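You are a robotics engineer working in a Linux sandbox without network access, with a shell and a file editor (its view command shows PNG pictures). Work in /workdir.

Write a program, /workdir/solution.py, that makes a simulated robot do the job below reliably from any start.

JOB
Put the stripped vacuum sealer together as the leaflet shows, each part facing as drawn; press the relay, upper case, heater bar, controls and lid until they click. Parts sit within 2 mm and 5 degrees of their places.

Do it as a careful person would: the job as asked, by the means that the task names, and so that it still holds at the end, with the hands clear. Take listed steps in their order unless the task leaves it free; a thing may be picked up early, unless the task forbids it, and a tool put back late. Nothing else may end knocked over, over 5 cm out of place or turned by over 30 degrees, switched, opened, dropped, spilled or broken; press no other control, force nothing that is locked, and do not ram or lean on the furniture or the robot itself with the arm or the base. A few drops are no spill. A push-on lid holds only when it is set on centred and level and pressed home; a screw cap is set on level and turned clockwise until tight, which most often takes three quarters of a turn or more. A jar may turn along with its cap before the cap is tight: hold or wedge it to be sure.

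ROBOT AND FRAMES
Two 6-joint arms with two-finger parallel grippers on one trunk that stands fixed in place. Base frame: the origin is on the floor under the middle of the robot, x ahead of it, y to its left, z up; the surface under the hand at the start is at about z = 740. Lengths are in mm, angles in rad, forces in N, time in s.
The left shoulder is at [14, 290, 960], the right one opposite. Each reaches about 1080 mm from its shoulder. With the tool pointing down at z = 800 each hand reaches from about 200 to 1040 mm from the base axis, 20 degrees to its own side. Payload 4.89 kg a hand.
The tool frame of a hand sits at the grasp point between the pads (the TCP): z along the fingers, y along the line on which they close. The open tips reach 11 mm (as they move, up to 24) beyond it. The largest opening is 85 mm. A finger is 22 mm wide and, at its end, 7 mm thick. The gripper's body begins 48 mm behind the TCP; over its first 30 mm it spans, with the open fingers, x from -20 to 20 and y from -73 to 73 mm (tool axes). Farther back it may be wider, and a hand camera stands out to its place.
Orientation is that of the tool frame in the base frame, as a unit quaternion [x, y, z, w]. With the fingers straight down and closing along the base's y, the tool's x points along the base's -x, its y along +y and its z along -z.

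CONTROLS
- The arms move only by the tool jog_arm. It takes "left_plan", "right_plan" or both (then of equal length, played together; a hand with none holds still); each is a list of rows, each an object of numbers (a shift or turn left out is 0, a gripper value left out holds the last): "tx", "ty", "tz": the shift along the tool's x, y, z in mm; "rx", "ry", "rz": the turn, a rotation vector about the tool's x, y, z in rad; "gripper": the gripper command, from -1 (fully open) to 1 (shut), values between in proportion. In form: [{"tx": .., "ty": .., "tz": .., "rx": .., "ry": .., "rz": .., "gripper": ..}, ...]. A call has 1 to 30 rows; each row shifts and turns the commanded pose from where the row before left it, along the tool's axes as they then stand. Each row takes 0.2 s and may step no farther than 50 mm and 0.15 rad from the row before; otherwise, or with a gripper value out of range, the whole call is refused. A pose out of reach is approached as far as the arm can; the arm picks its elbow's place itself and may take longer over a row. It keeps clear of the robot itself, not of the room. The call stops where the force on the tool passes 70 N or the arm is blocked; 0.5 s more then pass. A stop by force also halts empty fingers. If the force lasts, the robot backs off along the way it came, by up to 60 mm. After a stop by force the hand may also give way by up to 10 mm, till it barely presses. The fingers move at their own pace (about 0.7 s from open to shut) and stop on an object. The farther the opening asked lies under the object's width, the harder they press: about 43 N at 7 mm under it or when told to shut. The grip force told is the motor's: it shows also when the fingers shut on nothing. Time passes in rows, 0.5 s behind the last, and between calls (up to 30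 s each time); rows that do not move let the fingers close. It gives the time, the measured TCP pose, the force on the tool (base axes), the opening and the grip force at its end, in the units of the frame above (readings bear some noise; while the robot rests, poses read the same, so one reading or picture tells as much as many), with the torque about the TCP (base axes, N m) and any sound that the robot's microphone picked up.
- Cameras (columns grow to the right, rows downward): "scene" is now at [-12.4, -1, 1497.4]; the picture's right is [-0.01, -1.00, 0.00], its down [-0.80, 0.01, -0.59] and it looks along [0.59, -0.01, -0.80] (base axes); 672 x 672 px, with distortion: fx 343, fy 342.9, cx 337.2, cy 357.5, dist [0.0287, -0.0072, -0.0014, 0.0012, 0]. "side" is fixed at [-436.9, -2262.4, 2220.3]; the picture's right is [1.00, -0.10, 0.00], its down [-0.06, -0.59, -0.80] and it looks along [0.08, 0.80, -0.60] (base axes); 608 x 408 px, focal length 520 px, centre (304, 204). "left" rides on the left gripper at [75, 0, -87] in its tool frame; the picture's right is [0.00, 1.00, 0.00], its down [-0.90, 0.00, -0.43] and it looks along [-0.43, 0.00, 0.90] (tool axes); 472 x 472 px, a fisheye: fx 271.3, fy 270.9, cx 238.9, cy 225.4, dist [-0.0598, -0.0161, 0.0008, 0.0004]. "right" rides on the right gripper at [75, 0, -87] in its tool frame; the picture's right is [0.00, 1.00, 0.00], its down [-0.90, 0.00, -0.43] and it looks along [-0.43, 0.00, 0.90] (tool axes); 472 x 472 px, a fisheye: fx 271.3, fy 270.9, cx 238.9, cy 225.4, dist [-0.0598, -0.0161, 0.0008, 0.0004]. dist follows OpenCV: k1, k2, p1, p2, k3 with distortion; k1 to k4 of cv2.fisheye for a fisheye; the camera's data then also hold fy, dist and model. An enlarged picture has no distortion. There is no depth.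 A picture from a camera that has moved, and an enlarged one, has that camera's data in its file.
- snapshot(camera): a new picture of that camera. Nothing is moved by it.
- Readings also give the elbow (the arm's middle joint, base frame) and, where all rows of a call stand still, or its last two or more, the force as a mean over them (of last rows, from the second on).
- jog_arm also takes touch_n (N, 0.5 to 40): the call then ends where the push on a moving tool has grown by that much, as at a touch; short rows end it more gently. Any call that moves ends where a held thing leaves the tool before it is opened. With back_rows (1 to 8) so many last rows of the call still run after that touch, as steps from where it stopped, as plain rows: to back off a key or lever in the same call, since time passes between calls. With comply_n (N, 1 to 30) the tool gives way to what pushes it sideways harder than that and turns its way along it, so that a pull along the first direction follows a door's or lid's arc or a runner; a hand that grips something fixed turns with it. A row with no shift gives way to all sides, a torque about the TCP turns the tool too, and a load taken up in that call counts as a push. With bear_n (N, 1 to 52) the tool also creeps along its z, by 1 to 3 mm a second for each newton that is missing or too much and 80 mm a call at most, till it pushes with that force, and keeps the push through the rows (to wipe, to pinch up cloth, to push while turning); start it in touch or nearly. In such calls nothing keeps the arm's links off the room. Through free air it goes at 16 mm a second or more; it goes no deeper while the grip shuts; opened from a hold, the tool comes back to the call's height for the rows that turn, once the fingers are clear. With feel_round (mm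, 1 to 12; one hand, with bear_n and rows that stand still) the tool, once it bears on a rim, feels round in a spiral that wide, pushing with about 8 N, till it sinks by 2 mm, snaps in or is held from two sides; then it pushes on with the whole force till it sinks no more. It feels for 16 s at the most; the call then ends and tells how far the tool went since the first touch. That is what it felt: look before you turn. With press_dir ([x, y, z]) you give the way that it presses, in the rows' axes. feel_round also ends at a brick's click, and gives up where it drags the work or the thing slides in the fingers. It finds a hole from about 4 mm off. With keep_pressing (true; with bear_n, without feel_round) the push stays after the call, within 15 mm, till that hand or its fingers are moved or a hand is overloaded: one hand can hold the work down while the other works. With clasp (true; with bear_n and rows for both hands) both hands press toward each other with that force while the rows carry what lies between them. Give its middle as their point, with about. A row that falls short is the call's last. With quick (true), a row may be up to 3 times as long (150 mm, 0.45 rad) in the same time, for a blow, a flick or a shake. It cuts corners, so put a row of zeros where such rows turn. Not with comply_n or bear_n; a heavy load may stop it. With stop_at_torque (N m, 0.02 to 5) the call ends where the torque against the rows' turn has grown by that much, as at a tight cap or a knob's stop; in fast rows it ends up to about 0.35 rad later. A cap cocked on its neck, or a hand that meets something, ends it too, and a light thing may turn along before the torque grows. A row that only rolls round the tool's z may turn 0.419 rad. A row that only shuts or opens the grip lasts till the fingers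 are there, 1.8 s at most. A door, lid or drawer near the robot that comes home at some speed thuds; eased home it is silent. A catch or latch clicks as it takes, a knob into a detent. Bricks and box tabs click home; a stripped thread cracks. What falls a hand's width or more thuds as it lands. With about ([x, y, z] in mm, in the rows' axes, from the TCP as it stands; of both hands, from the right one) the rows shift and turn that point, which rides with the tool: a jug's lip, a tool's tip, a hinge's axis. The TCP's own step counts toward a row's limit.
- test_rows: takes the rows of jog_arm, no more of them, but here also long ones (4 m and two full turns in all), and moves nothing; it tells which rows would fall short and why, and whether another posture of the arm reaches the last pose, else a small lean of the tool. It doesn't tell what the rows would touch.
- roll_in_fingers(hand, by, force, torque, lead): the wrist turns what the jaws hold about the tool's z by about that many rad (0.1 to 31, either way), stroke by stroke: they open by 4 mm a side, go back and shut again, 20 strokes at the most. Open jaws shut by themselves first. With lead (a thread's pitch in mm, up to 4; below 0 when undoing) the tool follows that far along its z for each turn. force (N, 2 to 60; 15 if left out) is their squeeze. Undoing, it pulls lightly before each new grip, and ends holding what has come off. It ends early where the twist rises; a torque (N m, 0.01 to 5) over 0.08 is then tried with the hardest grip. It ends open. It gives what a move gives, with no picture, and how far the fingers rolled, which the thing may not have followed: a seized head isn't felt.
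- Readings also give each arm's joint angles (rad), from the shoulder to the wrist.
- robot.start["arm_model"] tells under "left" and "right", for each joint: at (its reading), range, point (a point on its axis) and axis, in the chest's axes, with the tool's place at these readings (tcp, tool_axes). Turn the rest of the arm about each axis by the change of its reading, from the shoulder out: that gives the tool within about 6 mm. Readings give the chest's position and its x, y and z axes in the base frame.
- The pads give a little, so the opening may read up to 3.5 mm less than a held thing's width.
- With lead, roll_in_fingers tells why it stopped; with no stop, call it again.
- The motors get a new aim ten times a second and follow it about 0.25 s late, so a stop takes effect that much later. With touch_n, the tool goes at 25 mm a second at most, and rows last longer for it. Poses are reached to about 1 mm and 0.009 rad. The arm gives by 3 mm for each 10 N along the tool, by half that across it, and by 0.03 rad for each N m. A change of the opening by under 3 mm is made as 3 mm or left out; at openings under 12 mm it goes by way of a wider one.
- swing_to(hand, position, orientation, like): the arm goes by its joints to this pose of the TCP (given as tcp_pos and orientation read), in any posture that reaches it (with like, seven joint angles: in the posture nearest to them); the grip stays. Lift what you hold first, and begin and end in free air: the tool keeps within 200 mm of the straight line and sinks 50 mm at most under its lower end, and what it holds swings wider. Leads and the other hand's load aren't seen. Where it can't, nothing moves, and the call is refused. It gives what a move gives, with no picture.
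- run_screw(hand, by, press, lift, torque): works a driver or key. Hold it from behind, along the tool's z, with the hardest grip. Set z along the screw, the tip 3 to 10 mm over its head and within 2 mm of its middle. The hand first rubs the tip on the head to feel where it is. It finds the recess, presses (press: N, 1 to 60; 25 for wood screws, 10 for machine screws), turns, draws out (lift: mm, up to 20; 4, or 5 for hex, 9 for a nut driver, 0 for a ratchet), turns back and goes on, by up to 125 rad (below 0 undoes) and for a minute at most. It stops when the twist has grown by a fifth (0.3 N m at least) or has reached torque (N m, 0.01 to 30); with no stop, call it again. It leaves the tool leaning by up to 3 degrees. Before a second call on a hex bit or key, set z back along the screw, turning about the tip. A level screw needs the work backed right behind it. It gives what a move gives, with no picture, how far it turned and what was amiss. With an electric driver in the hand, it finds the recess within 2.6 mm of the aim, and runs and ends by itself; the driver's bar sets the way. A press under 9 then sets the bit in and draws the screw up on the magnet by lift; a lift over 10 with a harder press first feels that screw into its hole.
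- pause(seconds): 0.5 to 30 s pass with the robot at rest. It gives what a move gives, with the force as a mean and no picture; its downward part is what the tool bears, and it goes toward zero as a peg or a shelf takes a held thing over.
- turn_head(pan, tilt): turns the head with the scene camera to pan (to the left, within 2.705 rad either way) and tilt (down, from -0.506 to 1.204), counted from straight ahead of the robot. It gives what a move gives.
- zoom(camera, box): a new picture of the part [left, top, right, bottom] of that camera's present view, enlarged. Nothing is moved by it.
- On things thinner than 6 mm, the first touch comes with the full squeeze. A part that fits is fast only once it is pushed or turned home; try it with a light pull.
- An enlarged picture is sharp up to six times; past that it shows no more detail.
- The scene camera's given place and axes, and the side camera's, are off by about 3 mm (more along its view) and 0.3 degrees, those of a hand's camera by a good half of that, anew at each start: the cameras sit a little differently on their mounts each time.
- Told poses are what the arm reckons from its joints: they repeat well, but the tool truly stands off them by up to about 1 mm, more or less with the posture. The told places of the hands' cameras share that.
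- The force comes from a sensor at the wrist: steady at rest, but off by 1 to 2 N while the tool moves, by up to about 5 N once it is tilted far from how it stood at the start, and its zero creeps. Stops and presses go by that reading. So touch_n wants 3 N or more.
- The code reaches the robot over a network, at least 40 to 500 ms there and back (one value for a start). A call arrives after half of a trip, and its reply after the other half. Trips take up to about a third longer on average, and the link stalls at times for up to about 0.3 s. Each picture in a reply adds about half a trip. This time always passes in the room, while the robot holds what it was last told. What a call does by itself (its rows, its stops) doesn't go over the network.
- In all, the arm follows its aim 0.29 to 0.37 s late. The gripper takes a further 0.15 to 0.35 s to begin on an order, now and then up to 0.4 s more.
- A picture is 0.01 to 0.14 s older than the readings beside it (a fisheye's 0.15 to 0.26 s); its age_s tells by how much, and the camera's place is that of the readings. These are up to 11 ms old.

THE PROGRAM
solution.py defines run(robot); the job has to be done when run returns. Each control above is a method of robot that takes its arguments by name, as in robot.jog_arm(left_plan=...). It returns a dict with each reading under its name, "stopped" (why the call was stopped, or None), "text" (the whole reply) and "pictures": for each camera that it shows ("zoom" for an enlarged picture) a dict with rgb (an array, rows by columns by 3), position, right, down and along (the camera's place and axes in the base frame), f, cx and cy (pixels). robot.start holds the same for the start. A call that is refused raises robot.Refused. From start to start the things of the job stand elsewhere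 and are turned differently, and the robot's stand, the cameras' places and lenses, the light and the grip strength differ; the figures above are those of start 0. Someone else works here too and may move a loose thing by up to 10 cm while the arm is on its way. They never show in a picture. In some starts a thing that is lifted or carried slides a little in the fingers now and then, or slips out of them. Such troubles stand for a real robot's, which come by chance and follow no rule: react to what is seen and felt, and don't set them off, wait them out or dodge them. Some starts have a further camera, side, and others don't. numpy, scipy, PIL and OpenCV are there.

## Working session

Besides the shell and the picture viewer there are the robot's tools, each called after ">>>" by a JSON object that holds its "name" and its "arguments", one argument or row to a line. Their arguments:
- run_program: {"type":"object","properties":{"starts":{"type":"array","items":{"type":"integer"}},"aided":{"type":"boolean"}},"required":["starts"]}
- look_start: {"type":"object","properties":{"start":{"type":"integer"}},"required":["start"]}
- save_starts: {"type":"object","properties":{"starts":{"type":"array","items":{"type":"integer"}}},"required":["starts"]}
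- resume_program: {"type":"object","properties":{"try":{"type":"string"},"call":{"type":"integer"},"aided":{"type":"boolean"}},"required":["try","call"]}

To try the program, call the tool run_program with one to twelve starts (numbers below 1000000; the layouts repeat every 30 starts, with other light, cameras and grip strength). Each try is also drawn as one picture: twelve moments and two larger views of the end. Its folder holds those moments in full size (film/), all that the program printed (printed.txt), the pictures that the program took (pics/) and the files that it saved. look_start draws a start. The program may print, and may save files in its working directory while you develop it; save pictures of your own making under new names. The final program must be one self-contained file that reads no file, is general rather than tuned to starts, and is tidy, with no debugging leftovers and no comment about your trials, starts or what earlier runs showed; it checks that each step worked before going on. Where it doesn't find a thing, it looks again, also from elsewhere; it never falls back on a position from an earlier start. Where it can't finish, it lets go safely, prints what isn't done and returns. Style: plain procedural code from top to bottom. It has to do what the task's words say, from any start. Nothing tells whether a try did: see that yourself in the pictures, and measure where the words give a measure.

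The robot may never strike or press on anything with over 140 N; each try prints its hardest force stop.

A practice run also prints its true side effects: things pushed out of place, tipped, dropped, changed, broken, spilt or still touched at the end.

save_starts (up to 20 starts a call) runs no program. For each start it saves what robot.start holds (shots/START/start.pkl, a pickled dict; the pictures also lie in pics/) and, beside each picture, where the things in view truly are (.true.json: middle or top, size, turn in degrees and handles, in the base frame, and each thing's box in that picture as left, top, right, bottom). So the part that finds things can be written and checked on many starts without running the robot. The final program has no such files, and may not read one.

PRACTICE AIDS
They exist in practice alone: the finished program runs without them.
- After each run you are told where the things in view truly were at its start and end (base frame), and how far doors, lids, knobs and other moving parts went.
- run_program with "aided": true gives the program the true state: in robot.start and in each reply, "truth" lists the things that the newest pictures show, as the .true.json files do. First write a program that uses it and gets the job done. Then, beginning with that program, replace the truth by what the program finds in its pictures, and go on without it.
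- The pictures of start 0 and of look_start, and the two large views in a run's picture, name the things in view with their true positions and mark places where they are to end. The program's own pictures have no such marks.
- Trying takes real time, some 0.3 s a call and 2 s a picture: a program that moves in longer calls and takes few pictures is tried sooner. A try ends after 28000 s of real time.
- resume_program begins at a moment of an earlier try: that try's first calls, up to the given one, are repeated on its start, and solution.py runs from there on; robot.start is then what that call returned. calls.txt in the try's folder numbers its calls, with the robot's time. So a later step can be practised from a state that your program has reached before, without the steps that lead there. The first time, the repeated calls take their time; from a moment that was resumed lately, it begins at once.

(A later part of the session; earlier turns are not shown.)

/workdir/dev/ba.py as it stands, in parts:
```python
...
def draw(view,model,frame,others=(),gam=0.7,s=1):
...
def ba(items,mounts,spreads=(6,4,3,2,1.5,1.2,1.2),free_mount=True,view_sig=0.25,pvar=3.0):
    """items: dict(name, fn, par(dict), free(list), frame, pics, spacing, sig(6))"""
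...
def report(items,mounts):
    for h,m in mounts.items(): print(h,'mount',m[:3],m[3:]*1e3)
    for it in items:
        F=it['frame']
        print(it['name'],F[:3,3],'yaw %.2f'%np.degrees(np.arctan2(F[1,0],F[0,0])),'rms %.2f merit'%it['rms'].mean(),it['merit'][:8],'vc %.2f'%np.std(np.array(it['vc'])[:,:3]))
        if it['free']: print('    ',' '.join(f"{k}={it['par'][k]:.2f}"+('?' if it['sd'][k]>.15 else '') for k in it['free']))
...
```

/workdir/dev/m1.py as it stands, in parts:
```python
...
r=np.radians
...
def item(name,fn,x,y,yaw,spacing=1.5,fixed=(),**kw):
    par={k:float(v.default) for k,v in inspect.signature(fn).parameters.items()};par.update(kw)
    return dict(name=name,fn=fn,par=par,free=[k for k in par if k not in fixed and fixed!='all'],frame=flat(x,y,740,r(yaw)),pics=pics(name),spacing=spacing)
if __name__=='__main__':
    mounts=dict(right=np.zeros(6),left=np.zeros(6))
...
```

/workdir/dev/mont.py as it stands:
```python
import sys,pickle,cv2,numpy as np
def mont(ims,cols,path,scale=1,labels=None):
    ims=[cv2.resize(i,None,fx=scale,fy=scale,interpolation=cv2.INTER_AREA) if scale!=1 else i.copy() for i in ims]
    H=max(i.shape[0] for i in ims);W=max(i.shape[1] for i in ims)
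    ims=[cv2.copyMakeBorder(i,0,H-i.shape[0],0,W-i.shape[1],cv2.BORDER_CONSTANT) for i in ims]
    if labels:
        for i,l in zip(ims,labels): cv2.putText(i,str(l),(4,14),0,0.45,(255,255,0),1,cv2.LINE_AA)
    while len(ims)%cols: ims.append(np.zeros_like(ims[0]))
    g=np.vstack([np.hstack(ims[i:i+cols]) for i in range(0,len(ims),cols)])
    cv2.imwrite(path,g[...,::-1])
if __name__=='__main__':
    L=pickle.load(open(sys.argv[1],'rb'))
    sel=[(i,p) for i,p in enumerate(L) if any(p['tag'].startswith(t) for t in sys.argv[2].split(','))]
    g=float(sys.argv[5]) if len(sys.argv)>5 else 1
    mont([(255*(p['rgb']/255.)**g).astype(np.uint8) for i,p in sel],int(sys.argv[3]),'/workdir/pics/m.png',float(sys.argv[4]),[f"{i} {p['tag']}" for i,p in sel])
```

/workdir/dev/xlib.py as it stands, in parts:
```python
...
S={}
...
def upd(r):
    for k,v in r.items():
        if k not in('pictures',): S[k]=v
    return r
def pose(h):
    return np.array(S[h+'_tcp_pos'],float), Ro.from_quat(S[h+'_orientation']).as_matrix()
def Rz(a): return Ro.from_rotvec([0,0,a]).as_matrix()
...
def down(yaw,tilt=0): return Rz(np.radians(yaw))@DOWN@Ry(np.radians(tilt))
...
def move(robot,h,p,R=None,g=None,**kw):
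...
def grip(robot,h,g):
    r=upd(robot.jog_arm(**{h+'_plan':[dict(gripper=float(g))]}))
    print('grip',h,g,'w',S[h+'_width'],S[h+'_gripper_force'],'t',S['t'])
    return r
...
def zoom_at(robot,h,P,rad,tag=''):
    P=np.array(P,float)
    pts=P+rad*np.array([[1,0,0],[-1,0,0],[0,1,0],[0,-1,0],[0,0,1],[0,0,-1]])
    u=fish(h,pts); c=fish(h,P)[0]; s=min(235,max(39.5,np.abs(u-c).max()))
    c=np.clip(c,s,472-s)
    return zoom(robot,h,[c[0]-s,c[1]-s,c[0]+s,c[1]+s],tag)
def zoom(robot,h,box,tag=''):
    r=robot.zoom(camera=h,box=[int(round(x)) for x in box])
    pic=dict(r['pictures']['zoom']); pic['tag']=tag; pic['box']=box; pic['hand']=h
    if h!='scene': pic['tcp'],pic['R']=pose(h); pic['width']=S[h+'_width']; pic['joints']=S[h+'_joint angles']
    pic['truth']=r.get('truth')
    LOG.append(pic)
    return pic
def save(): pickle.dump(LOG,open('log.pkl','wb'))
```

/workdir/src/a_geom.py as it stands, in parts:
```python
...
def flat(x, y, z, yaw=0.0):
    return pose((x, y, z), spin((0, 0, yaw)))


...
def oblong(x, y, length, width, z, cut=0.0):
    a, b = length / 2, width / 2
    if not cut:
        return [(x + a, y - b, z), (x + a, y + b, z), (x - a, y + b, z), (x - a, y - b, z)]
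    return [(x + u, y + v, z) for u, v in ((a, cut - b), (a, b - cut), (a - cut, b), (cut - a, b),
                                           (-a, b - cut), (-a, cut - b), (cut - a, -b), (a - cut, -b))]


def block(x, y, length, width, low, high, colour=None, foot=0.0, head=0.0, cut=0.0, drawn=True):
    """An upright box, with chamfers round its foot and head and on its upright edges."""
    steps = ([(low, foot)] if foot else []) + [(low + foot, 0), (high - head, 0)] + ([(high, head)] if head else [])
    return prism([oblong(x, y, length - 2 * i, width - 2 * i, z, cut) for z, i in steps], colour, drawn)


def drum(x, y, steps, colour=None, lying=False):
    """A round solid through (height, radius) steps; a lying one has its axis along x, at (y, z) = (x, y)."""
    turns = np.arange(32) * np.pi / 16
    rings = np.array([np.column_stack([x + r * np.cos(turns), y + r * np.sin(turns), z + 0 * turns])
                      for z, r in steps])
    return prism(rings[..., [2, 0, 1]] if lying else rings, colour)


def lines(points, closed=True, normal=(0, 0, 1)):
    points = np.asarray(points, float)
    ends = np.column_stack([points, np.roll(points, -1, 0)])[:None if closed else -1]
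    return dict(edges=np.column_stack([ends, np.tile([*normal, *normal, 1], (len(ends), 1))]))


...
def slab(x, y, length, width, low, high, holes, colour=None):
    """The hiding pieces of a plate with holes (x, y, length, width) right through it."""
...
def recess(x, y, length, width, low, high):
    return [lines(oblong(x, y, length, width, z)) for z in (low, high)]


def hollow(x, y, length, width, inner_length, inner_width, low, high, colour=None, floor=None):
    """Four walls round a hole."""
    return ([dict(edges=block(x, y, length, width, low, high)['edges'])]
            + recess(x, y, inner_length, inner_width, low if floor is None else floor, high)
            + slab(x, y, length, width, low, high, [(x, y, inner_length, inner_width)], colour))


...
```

View /workdir/pics/m.png

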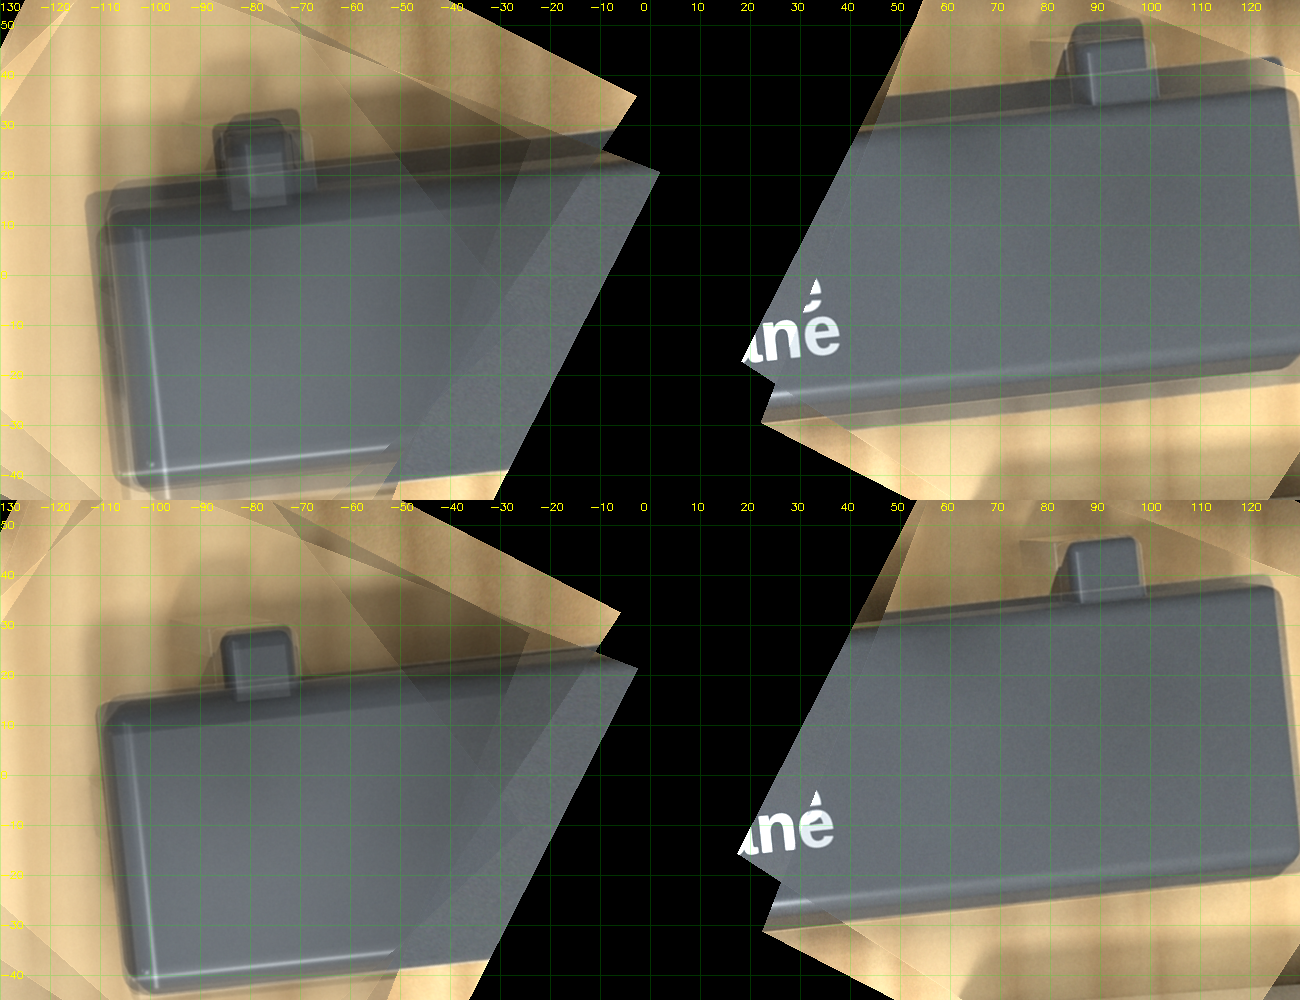

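```bash
cd /workdir; cat > dev/m3.py <<'EOF'
from m1 import *
def lid(l=232,w=55,z0=16,h=23,tx=85,ty=33,tl=14,tw=12,t0=12,t1=19,hd=1.):
    return [block(0,0,l,w,z0,h,head=hd,cut=1.)]+[block(s*tx,ty,tl,tw,t0,t1) for s in (-1,1)]
def lower(l=280,w=132,h=16,wall=3,fl=3,tx=-94,ty=40,px=0,py=40,vx=88,vy=40,rx=48,ry=-25,fx=100,fy=-25,bx=-52,by=-25,ph=9,pw=6,pi=2.5,rh=10,rw=7.5,ri=2.5,sh=9,sr=4.5,s2=3.7,cx=133,cy=59,cw=7,ch=24,cz=28,ct=3):
    out=hollow(0,0,l,w,l-2*wall,w-2*wall,0,h,floor=fl)+[block(0,0,l,w,0,fl,drawn=False)]
    for x,y,a,b in ((tx,ty,46,36),(px,py,84,28),(vx,vy,22,18),(fx,fy,18,18)): out+=hollow(x,y,a+pw,b+pw,a+pi,b+pi,fl,ph)
    out+=hollow(rx,ry,20+rw,15+rw,20+ri,15+ri,fl,rh)
    for s in (-1,1):
        out+=[drum(bx+42*s,by+11*s,[(fl,sr),(sh,sr)]),drum(bx+42*s,by-11*s,[(fl,s2),(sh,s2)])]
    return out
def upper(l=280,w=132,h=24,H=44,y0=15,dx=-30,dy=41.5,dl=45,dw=21,dd=7,k1=32,k2=67,k3=102,ky=41.5,kl=21,kw=15,kd=7,nx=-98,ny=41.5,nr=3,nh=52,hx=85,hy=6.5,hl=15,hw=7,gy=-21,gl=201,gw=37,gd=4,ty=-21,tl=181,tw=17,td=10,by=-55,bl=201,bw=11,bd=7,ox=110,oy=-30,ol=7,ow=13,cx=128,cy=-30,cl=13,cw=25,cd=8):
    top=[(dx,dy,dl,dw,dd)]+[(k,ky,kl,kw,kd) for k in (k1,k2,k3)]
    deck=[(0,gy,gl,gw,gd),(0,by,bl,bw,bd)]+[q for s in(-1,1) for q in ((s*hx,hy,hl,hw,10),(s*ox,oy,ol,ow,10),(s*cx,cy,cl,cw,cd))]
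    out=[block(0,0,l,w,0,h-11,drawn=False),lines(oblong(0,0,l,w,0))]
    prof=[(-w/2,0),(-w/2,h),(y0,h),(y0,H),(w/2,H),(w/2,0)]
    for s in(-1,1): out.append(lines([(s*l/2,y,z) for y,z in prof],False,(s*.7,0,.7)))
    for y,z in prof[1:-1]: out.append(lines([(-l/2,y,z),(l/2,y,z)],False))
    for *q,d in top: out+=recess(*q,H-d,H)
    for *q,d in deck: out+=recess(*q,h-d,h)
    out+=recess(0,ty,tl,tw,h-td,h-gd)
    out+=slab(0,0,l,w,h-11,h-gd,[q[:4] for q in deck[1:]]+[(0,ty,tl,tw)])+slab(0,0,l,w,h-gd,h,[q[:4] for q in deck])
    out+=slab(0,(y0+w/2)/2,l,w/2-y0,h,H,[q[:4] for q in top])
    out.append(drum(nx,ny,[(H,nr),(nh-1,nr),(nh,nr-1)]))
    return out
def relay(l=20,w=15,h=20,f=1.2): return [block(0,0,l,w,0,h,foot=f)]
if __name__=='__main__':
    mounts=dict(right=np.array([0.11,-0.16,1.71,-1.3e-3,0,-.4e-3]),left=np.array([-0.13,-2.95,1.07,1e-3,-3e-3,0]))
    its=[item('lid',lid,671,153.5,3.5),item('lower',lower,542,-50,-173,3),item('upper',upper,796.7,-44.7,-89,3),
    item('blue',key,535,-215,-39),item('display',display,522,-426,90),item('knob',can,632,-228,0,rad=12,h=14)]
    for it in its[3:]:
        best=None
        for dx in (-3,0,3):
          for dy in (-3,0,3):
           for a in ((0,) if it['name']!='blue' else (-30,0,30,60,90,120)):
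            j=dict(it,free=[],frame=flat(dx,dy,0)@it['frame']@flat(0,0,0,r(a)),pics=it['pics'][:2]);ba([j],dict(mounts),(12,8,6,4,2),False)
            if best is None or j['merit'].mean()>best['merit'].mean(): best=j
        it['frame']=best['frame']
    ba(its,mounts,spreads=(6,6,4,4,3,3,2,2,1.5,1.2,1.2),pvar=1.)
    report(its,mounts)
    pickle.dump(([{k:it[k] for k in ('name','par','frame')} for it in its],mounts),open('dev/m3.pkl','wb'))
    mont([draw(it['views'][j],it['model'],it['frame'],(),g) for it,j,g in [(its[0],2,.6),(its[0],3,.6),(its[0],5,.6),(its[1],4,.6),(its[1],5,.6),(its[1],11,.6),(its[2],1,1.2),(its[2],3,1.2),(its[2],9,1.2),(its[3],0,.7),(its[4],0,.7),(its[5],0,.7)]],4,'pics/m.png',.9)
EOF
time python3 dev/m3.py
```

```text
right mount [0.07 0.43 1.53] [1.77 0.39 0.28]
left mount [-4.44 -5.2   3.75] [-8.18 18.73 -2.28]
lid [671.4  153.63 740.12] yaw 3.24 rms 0.64 merit [0.69 0.62 0.85 0.7  0.73 0.83] vc 0.46
     l=232.58? w=54.79? z0=15.63? h=22.18? tx=84.67 ty=33.87? tl=13.05 tw=11.21 t0=13.20? t1=20.37? hd=0.01
lower [542.73 -50.26 740.64] yaw -172.84 rms 0.76 merit [0.75 0.64 0.66 0.7  0.79 0.63 0.6  0.6 ] vc 0.22
     l=279.13 w=131.42 h=18.72? wall=2.58 fl=4.28? tx=-93.10 ty=39.82 px=0.15 py=39.88 vx=89.13 vy=40.02 rx=47.93 ry=-24.92 fx=99.30 fy=-25.19 bx=-51.99 by=-24.95 ph=9.74? pw=6.03 pi=1.90 rh=11.24? rw=6.57 ri=1.22 sh=9.79? sr=4.62 s2=3.59 cx=133.00? cy=59.00? cw=7.00? ch=24.00? cz=28.00? ct=3.00?
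upper [797.12 -44.41 739.59] yaw -88.94 rms 0.37 merit [0.86 0.88 0.88 0.92 0.91 0.89 0.89 0.89] vc 0.13
     l=279.64? w=131.98 h=21.52? H=42.27? y0=15.02 dx=-29.86 dy=41.79 dl=44.85 dw=20.78 dd=6.00 k1=32.04 k2=67.02 k3=101.95 ky=41.92 kl=20.83 kw=14.71 kd=6.01 nx=-96.82 ny=41.98 nr=2.87 nh=51.54? hx=84.93 hy=6.95 hl=15.33 hw=7.43 gy=-21.11 gl=201.19? gw=37.08 gd=0.95 ty=-21.45 tl=179.20? tw=16.59 td=1.68 by=-55.06 bl=200.61? bw=10.94 bd=-0.33? ox=110.86 oy=-30.01 ol=5.75 ow=13.20 cx=128.85 cy=-30.02 cl=12.68 cw=24.67 cd=7.91?
blue [ 537.07 -216.36  739.35] yaw -32.59 rms 0.54 merit [0.8  0.87 0.82 0.86] vc 0.10
     l=19.75 w=13.68 h=13.65? f=1.09?
display [ 522.78 -427.64  738.61] yaw 89.23 rms 0.55 merit [0.89 0.83 0.7  0.87] vc 0.15
     l=43.72 w=19.74 h=13.76? f=1.42? sl=36.17 sw=14.18
knob [ 635.17 -230.41  739.43] yaw 2.13 rms 0.71 merit [0.49 0.65 0.58 0.59] vc 0.10
     rad=11.81 h=13.88 f=-0.13
real	0m18.462s
user	0m26.491s
sys	0m1.940s
```

View /workdir/pics/m.png

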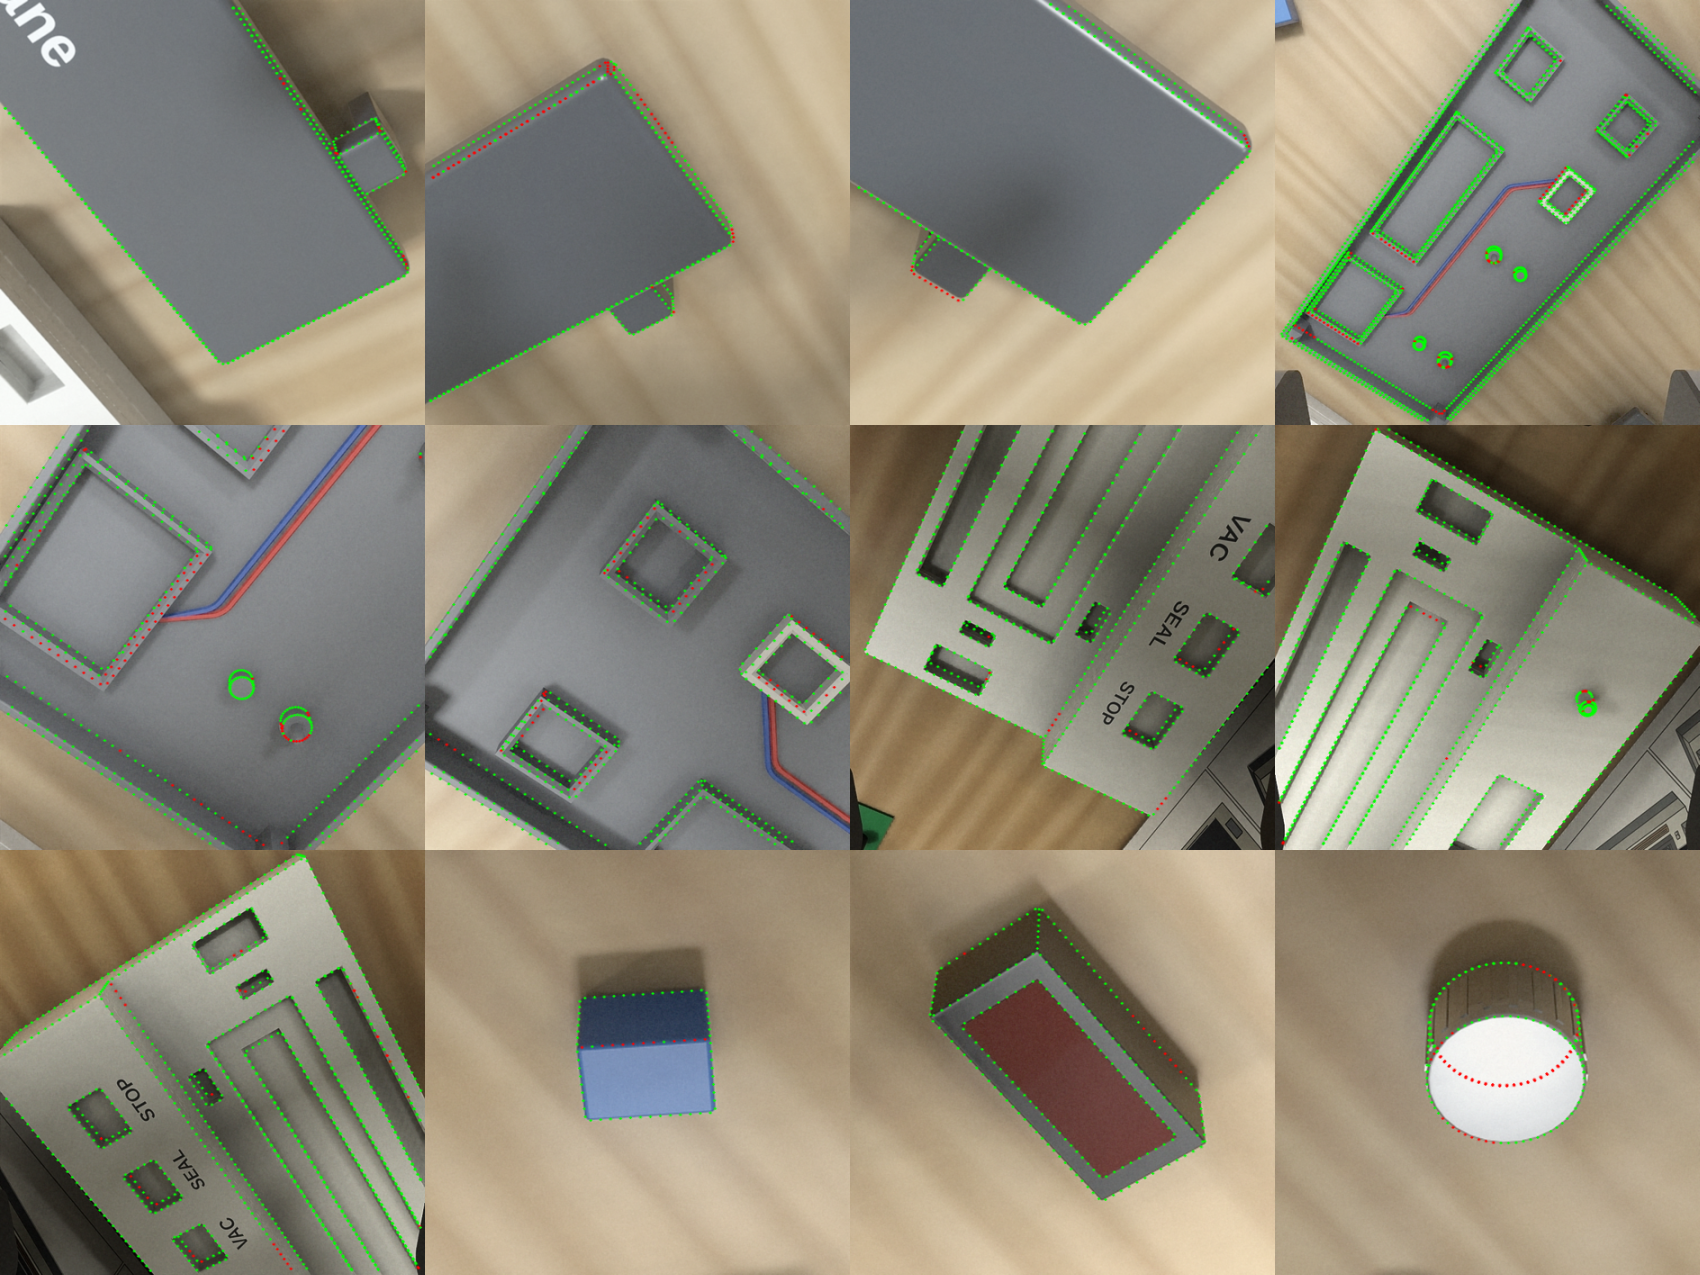

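```bash
cd /workdir; cat > dev/e4.py <<'EOF'
def tip(w): return -33.2+np.sqrt(57.5**2-(w/2-5.6)**2)
def G(w): return float(np.clip(1-2*w/85,-1,1))
def view(robot,h,P,yaw,rad,tag,ang=30,dist=190,tilt=0):
    R=down(yaw,tilt); a=np.radians(ang)
    q=np.array([75,0,-88.])+dist*np.array([-np.sin(a),0,np.cos(a)])
    p=np.array(P,float)-R@q
    if p[2]<825: print('low',p); return
    move(robot,h,p,R)
    upd(robot.pause(seconds=0.5))
    return zoom_at(robot,h,P,rad,tag)
def turn(robot,h,yaw):
    p,R=pose(h); y0=np.degrees(np.arctan2(-R[1,0],-R[0,0]))
    for y in np.linspace(y0,yaw,int(abs(yaw-y0)//100)+2)[1:]: move(robot,h,p,down(y))
def at(c,yaw,q): return np.array(c,float)+Rz(np.radians(yaw))@np.array(q,float)
def run(robot):
    upd(robot.start)
    move(robot,'left',[500,620,1000],down(0))
    move(robot,'right',[500,-620,1000],down(0))
    upd(robot.pause(seconds=0.5)); robot.snapshot(camera='scene')
    for h,y in (('right',-520),('left',540)):
        move(robot,h,[400,y,900],down(0))
        for w in (60,40,20):
            grip(robot,h,G(w)); upd(robot.pause(seconds=0.5))
            zoom(robot,h,[130,170,350,390] if w>30 else [170,210,310,350],'pads')
        grip(robot,h,-1)
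    h='right'
    move(robot,h,[500,-200,900],down(45))
    for w in (0.005,0.005,-0.005,-0.005):
        upd(robot.jog_arm(right_plan=[dict(rx=w),{},{}])); print('rot',1000*Ro.from_matrix(pose(h)[1]@down(45).T).as_rotvec())
    c=[542.7,-50.3,740];a=-172.85
    for yaw in (-70,20,110):
        move(robot,h,[500,-100,900]);turn(robot,h,yaw)
        for q in ((-130,56,15),(-130,-56,15),(130,-56,15),(130,56,15),(88,40,8),(48,-25,8),(-10,-22,8)):
            view(robot,h,at(c,a,q),yaw,32,'lowobl',ang=30,dist=250,tilt=-18)
    move(robot,h,[600,-100,920]);turn(robot,h,0)
    c=[797.1,-44.4,740];a=-88.94
    for yaw in (75,-75):
        move(robot,h,[700,-44,920]);turn(robot,h,yaw)
        for q in ((-100,42,44),(-115,-35,22),(-30,42,42),(115,-35,22),(85,10,22)):
            view(robot,h,at(c,a,q),yaw,42,'upobl',ang=28,dist=240,tilt=-10)
    move(robot,h,[700,-44,920]);turn(robot,h,a)
    p=at(c,a,(0,40.5,25+tip(51)))
    grip(robot,h,G(66))
    move(robot,h,p+[0,0,40],down(a)); move(robot,h,p,down(a),touch_n=5,step=5)
    grip(robot,h,G(40)); print(S['text'])
    upd(robot.pause(seconds=0.5)); zoom(robot,h,[90,60,390,360],'upheld')
    move(robot,h,p+[0,0,50],down(a),step=15)
    upd(robot.pause(seconds=1)); print(S['text']); zoom(robot,h,[90,60,390,360],'upheld')
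    move(robot,h,[700,-100,1050],down(a),step=25)
    upd(robot.pause(seconds=0.5)); r=robot.snapshot(camera=h); print([t for t in r['truth'] if 'upper' in t['name']], pose(h))
    R=np.array([[0,0,-1.],[-1,0,0],[0,-1,0]]).T   # x down, z to -y
    R=np.column_stack([[0,0,-1.],np.cross([0,-1.,0],[0,0,-1.]),[0,-1.,0]])
    move(robot,'left',[640,400,1000],down(-90))
    R=down(-90,-80)
    move(robot,'left',[660,130,920],R)
    upd(robot.pause(seconds=0.5)); zoom(robot,'left',[110,30,370,290],'under')
    for q in ((-133,59,0),(-133,-59,0)):
        zoom_at(robot,'left',at(np.array([700,-100,1050])-p+c,a,q),35,'under')
    move(robot,'left',[660,400,1000],down(-90))
    move(robot,h,p+[0,0,30],down(a),step=25)
    move(robot,h,p+[0,0,-3],down(a),touch_n=5,step=3)
    grip(robot,h,G(66)); move(robot,h,p+[0,0,80],down(a)); move(robot,h,[600,-300,1000],down(0))
    h='left'; c=[671.4,153.6,740];a=3.3
    turn(robot,h,0)
    for yaw in (-50,-130):
        move(robot,h,[600,200,900]);turn(robot,h,yaw)
        view(robot,h,at(c,a,(-95,10,12)),yaw,45,'lidobl',ang=28,dist=270,tilt=-22)
    move(robot,h,[600,200,900],down(-90));turn(robot,h,a)
    p=at(c,a,(0,0,10+tip(55)))
    grip(robot,h,G(70))
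    move(robot,h,p+[0,0,40],down(a)); move(robot,h,p,down(a),touch_n=5,step=5)
    grip(robot,h,G(44)); 
    move(robot,h,p+[0,0,40],down(a),step=15)
    upd(robot.pause(seconds=1)); print(S['text']); zoom(robot,h,[90,60,390,360],'lidheld')
    move(robot,h,[620,100,1020],down(a),step=25)
    move(robot,'right',[620,-300,1000],down(90))
    for yaw,pp in ((90,[620,-30,950]),(40,[490,-20,950])):
        move(robot,'right',pp,down(yaw,-80))
        upd(robot.pause(seconds=0.5))
        for q in ((-100,10,8),(100,10,8)): zoom_at(robot,'right',at(np.array([620,100,1020])-p+c,a,q),45,'lidunder')
    move(robot,'right',[500,-300,1000],down(40))
    move(robot,h,p+[0,0,30],down(a),step=25)
    move(robot,h,p+[0,0,-3],down(a),touch_n=5,step=3)
    grip(robot,h,G(70)); move(robot,h,p+[0,0,80],down(a))
    save()
EOF
cat dev/xlib.py dev/e4.py > solution.py; python3 - <<'EOF'
import sys;sys.path.insert(0,'/workdir/dev')
from xlib import *
print(down(0,-18)[:,2],down(0,-18)[:,0], down(-90,-80)[:,2],down(-90,-80)[:,0])
EOF
```

```text
[ 0.31  0.   -0.95] [-0.95  0.   -0.31] [ 0.   -0.98 -0.17] [-0.    0.17 -0.98]
```

>>> {"name": "run_program", "arguments": {
  "starts": [0],
  "aided": true
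}}

```text
start 0: the program ran to its end; ended at 291 s after 200 calls; force stops 0; side effects: none; picture: runs/006_start0/film.png
truly, at the start (base frame, mm): lower case middle [542.0, -50.0, 754.0], turned -173.0 degrees; transformer middle [463.0, -365.0, 759.0], turned -179.0 degrees; small pump middle [618.0, -453.0, 757.0], turned -41.0 degrees; air valve middle [508.0, -288.0, 757.0], turned -26.0 degrees; air filter middle [579.0, -276.0, 750.0], turned 5.0 degrees; air pipe middle [823.0, -459.0, 748.0], turned 33.0 degrees; control board middle [760.0, -324.0, 748.0], turned -89.0 degrees; drip tray middle [644.0, 440.0, 747.0], turned 27.0 degrees; oblong gasket middle [779.0, 247.0, 746.0], turned 173.0 degrees; relay middle [700.0, -324.0, 747.0], turned 82.0 degrees; upper case middle [796.0, -44.0, 766.0], turned -89.0 degrees; heater bar middle [632.0, 316.0, 746.0], turned -6.0 degrees; lid catch middle [665.0, -286.0, 746.0], turned 93.0 degrees; lid catch middle [745.0, -414.0, 746.0], turned 51.0 degrees; green key top middle [894.0, -340.0, 747.0], turned 78.0 degrees; orange key top middle [886.0, -403.0, 747.0], turned 154.0 degrees
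truly, at the end (base frame, mm): lower case middle [542.0, -50.0, 754.0], turned -173.0 degrees; transformer middle [463.0, -365.0, 759.0], turned -179.0 degrees; small pump middle [618.0, -453.0, 757.0], turned -41.0 degrees; air valve middle [508.0, -288.0, 757.0], turned -26.0 degrees; air filter middle [579.0, -276.0, 750.0], turned 5.0 degrees; air pipe middle [823.0, -459.0, 748.0], turned 33.0 degrees; control board middle [760.0, -324.0, 748.0], turned -89.0 degrees; drip tray middle [644.0, 440.0, 747.0], turned 27.0 degrees; oblong gasket middle [779.0, 247.0, 746.0], turned 173.0 degrees; relay middle [700.0, -324.0, 747.0], turned 82.0 degrees; upper case middle [802.0, -127.0, 766.0], turned -90.0 degrees; heater bar middle [632.0, 316.0, 746.0], turned -6.0 degrees; lid catch middle [665.0, -286.0, 746.0], turned 93.0 degrees; lid catch middle [745.0, -414.0, 746.0], turned 51.0 degrees; green key top middle [894.0, -340.0, 747.0], turned 78.0 degrees; orange key top middle [886.0, -403.0, 747.0], turned 154.0 degrees
.2 0.0 stop None t 252.2
grip left -0.6470588235294117 w 70.1 0.1 t 253.7
move left [671.4  153.6  809.97] err [ 0.5  -0.3  -0.27] [ 0.33  0.35 -0.32] F [1.2, -0.8, 0.3] w 70.4 0.0 stop None t 255.3
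move left [671.4  153.6  769.97] err [-0.2  -0.3  -0.47] [-0.22 -0.24  0.02] F [0.9, -0.5, 0.4] w 70.1 0.1 stop None t 257.8
grip left -0.03529411764705892 w 56.7 43.0 t 259.4
move left [671.4  153.6  809.97] err [-0.2   0.3  -0.37] [-0.12  0.34  0.02] F [0.7, -0.8, -1.4] w 56.7 42.9 stop None t 260.9
t: 262.7
left_tcp_pos: [671.4, 153.9, 809.7]
left_orientation: [-0.029, 1.0, -0.001, -0.003]
left_contact_force: [0.8, -0.5, -1.4]
left_mean force: [0.73, -0.59, -1.47]
left_wrist_torque: [0.1, 0.11, -0.01]
left_width: 56.7
left_gripper_force: 43.2
left_joint angles: [0.208, 0.635, 0.0, 1.628, 2.258, 1.567, 0.264]
left_elbow: [304.9, 361.1, 1302.1]
right_tcp_pos: [600.9, -300.6, 999.0]
right_orientation: [-0.002, 1.0, 0.0, 0.002]
right_contact_force: [0.6, -0.3, 0.2]
right_mean force: [0.48, -0.33, 0.0]
right_wrist_torque: [0.03, 0.09, 0.01]
right_width: 66.0
right_gripper_force: 0.1
right_joint angles: [-0.026, 0.164, 0.0, 1.766, 1.936, 1.571, -0.031]
right_elbow: [130.0, -414.9, 1379.0]
chest position: [0.1, -0.0, 960.0]
chest axes: [[1.0, 0.0, 0.0], [0.0, 1.0, 0.0], [0.0, 0.0, 1.0]]
head pan, tilt: [-0.014, 0.935]
move left [ 620.  100. 1020.] err [-0.3 -0.7 -0.1] [0.23 0.01 0.02] F [1.2, -1.4, -1.3] w 56.7 42.8 stop None t 265.8
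move right [ 620. -300. 1000.] err [-0.3 -0.7  0.1] [0.16 0.16 0.  ] F [-0.4, -0.4, -0.5] w 66.0 0.1 stop None t 269.2
move right [620. -30. 950.] err [ 0.1  0.1 -0.2] [-0.44 -0.32  0.26] F [0.4, 0.3, 5.1] w 66.0 0.1 stop None t 272.1
move right [490. -20. 950.] err [0.8 1.1 0.3] [ 0.1   0.22 -0.01] F [1.6, -2.0, 3.7] w 66.0 0.1 stop None t 276.7
move right [ 500. -300. 1000.] err [-0.3 -0.6  0.2] [ 0.04 -0.11  0.24] F [0.3, 0.2, -0.5] w 66.0 0.0 stop None t 281.8
move left [671.4  153.6  799.97] err [ 0.7  -0.6   0.43] [ 0.12 -0.11  0.02] F [1.1, -0.1, -1.5] w 56.7 43.1 stop None t 284.8
move left [671.4  153.6  766.97] err [-0.2   0.3   2.63] [-0.22 -0.35  0.02] F [0.7, 0.0, -1.2] w 56.7 43.0 stop stopped in row 12 (left hand): the force on the tool changed by as much as was asked; the commanded pose now lies on the row's line, as far along as the tool got t 288.2
grip left -0.6470588235294117 w 70.1 0.2 t 289.9
move left [671.4  153.6  849.97] err [ 0.3  -0.2   0.03] [0.23 0.01 0.02] F [1.0, -0.4, -0.9] w 70.1 0.1 stop None t 291.3
```

```bash
cd /workdir; d=$(ls -d runs/* | tail -1); echo $d; grep -v "stop None\|^left_[^cg]\|^right_[^cg]\|^head\|^chest\|joints" $d/printed.txt | cut -c1-250 | head -50; python3 dev/mont.py $d/log.pkl lowobl 6 0.6 0.6; cp pics/m.png pics/m1.png;  python3 dev/mont.py $d/log.pkl upobl,upheld,under,lid 6 0.6 0.8
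```

```text
runs/006_start0
grip right -0.41176470588235303 w 60.5 0.1 t 10.6
grip right 0.05882352941176472 w 40.3 0.2 t 14.0
grip right 0.5294117647058824 w 20.1 0.0 t 17.2
grip right -1 w 85.2 0.1 t 21.0
grip left -0.41176470588235303 w 60.5 0.1 t 24.5
grip left 0.05882352941176472 w 40.3 0.1 t 27.7
grip left 0.5294117647058824 w 20.5 0.0 t 31.1
grip left -1 w 85.2 0.0 t 34.6
rot [-4.01 -5.99  3.11]
rot [-4.01 -5.99  3.11]
rot [-4.01 -5.99  3.11]
rot [-3.38  2.93  2.34]
grip right -0.5529411764705883 w 66.3 0.2 t 183.7
move right [837.59 -43.65 785.75] err [-0.19  0.55 14.05] [ 0.   -0.32  0.07] F [-1.1, -0.8, 1.8] w 66.3 0.1 stop stopped in row 8 (right hand): the force on the tool changed by as much as was asked; the commanded pose now lies on the row's line, as 
grip right 0.05882352941176472 w 40.3 1.2 t 193.9
t: 193.9
left_contact_force: [1.5, -0.1, 0.0]
left_gripper_force: 0.1
right_contact_force: [-1.2, -0.8, 8.2]
right_gripper_force: 1.2
t: 198.9
left_contact_force: [1.7, -0.1, 0.3]
left_gripper_force: 0.0
right_contact_force: [0.3, -0.2, -0.4]
right_gripper_force: 0.1
[{'name': 'upper case', 'centre': [802.0, -127.0, 766.0], 'size': [280.0, 132.0, 52.0], 'yaw': -90.0, 'tilt': 0, 'foot_top_z': [740.0, 792.0]}] (array([ 700.4, -101. , 1050.3]), array([[-0.02,  1.  , -0.  ],
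       [ 1.  ,  0.02, -0.  ],
       [ 0.  , -0.  , -1.  ]]))
move right [837.59 -43.65 782.75] err [ 0.71  0.75 22.45] [-0.    0.16  0.07] F [-1.1, -0.4, 1.9] w 40.0 0.0 stop stopped in row 7 (right hand): the force on the tool changed by as much as was asked; the commanded pose now lies on the row's line, as 
grip right -0.5529411764705883 w 66.0 0.0 t 223.1
grip left -0.6470588235294117 w 70.1 0.1 t 253.7
grip left -0.03529411764705892 w 56.7 43.0 t 259.4
t: 262.7
left_contact_force: [0.8, -0.5, -1.4]
left_gripper_force: 43.2
right_contact_force: [0.6, -0.3, 0.2]
right_gripper_force: 0.1
move left [671.4  153.6  766.97] err [-0.2   0.3   2.63] [-0.22 -0.35  0.02] F [0.7, 0.0, -1.2] w 56.7 43.0 stop stopped in row 12 (left hand): the force on the tool changed by as much as was asked; the commanded pose now lies on the row's line, as f
grip left -0.6470588235294117 w 70.1 0.2 t 289.9
```

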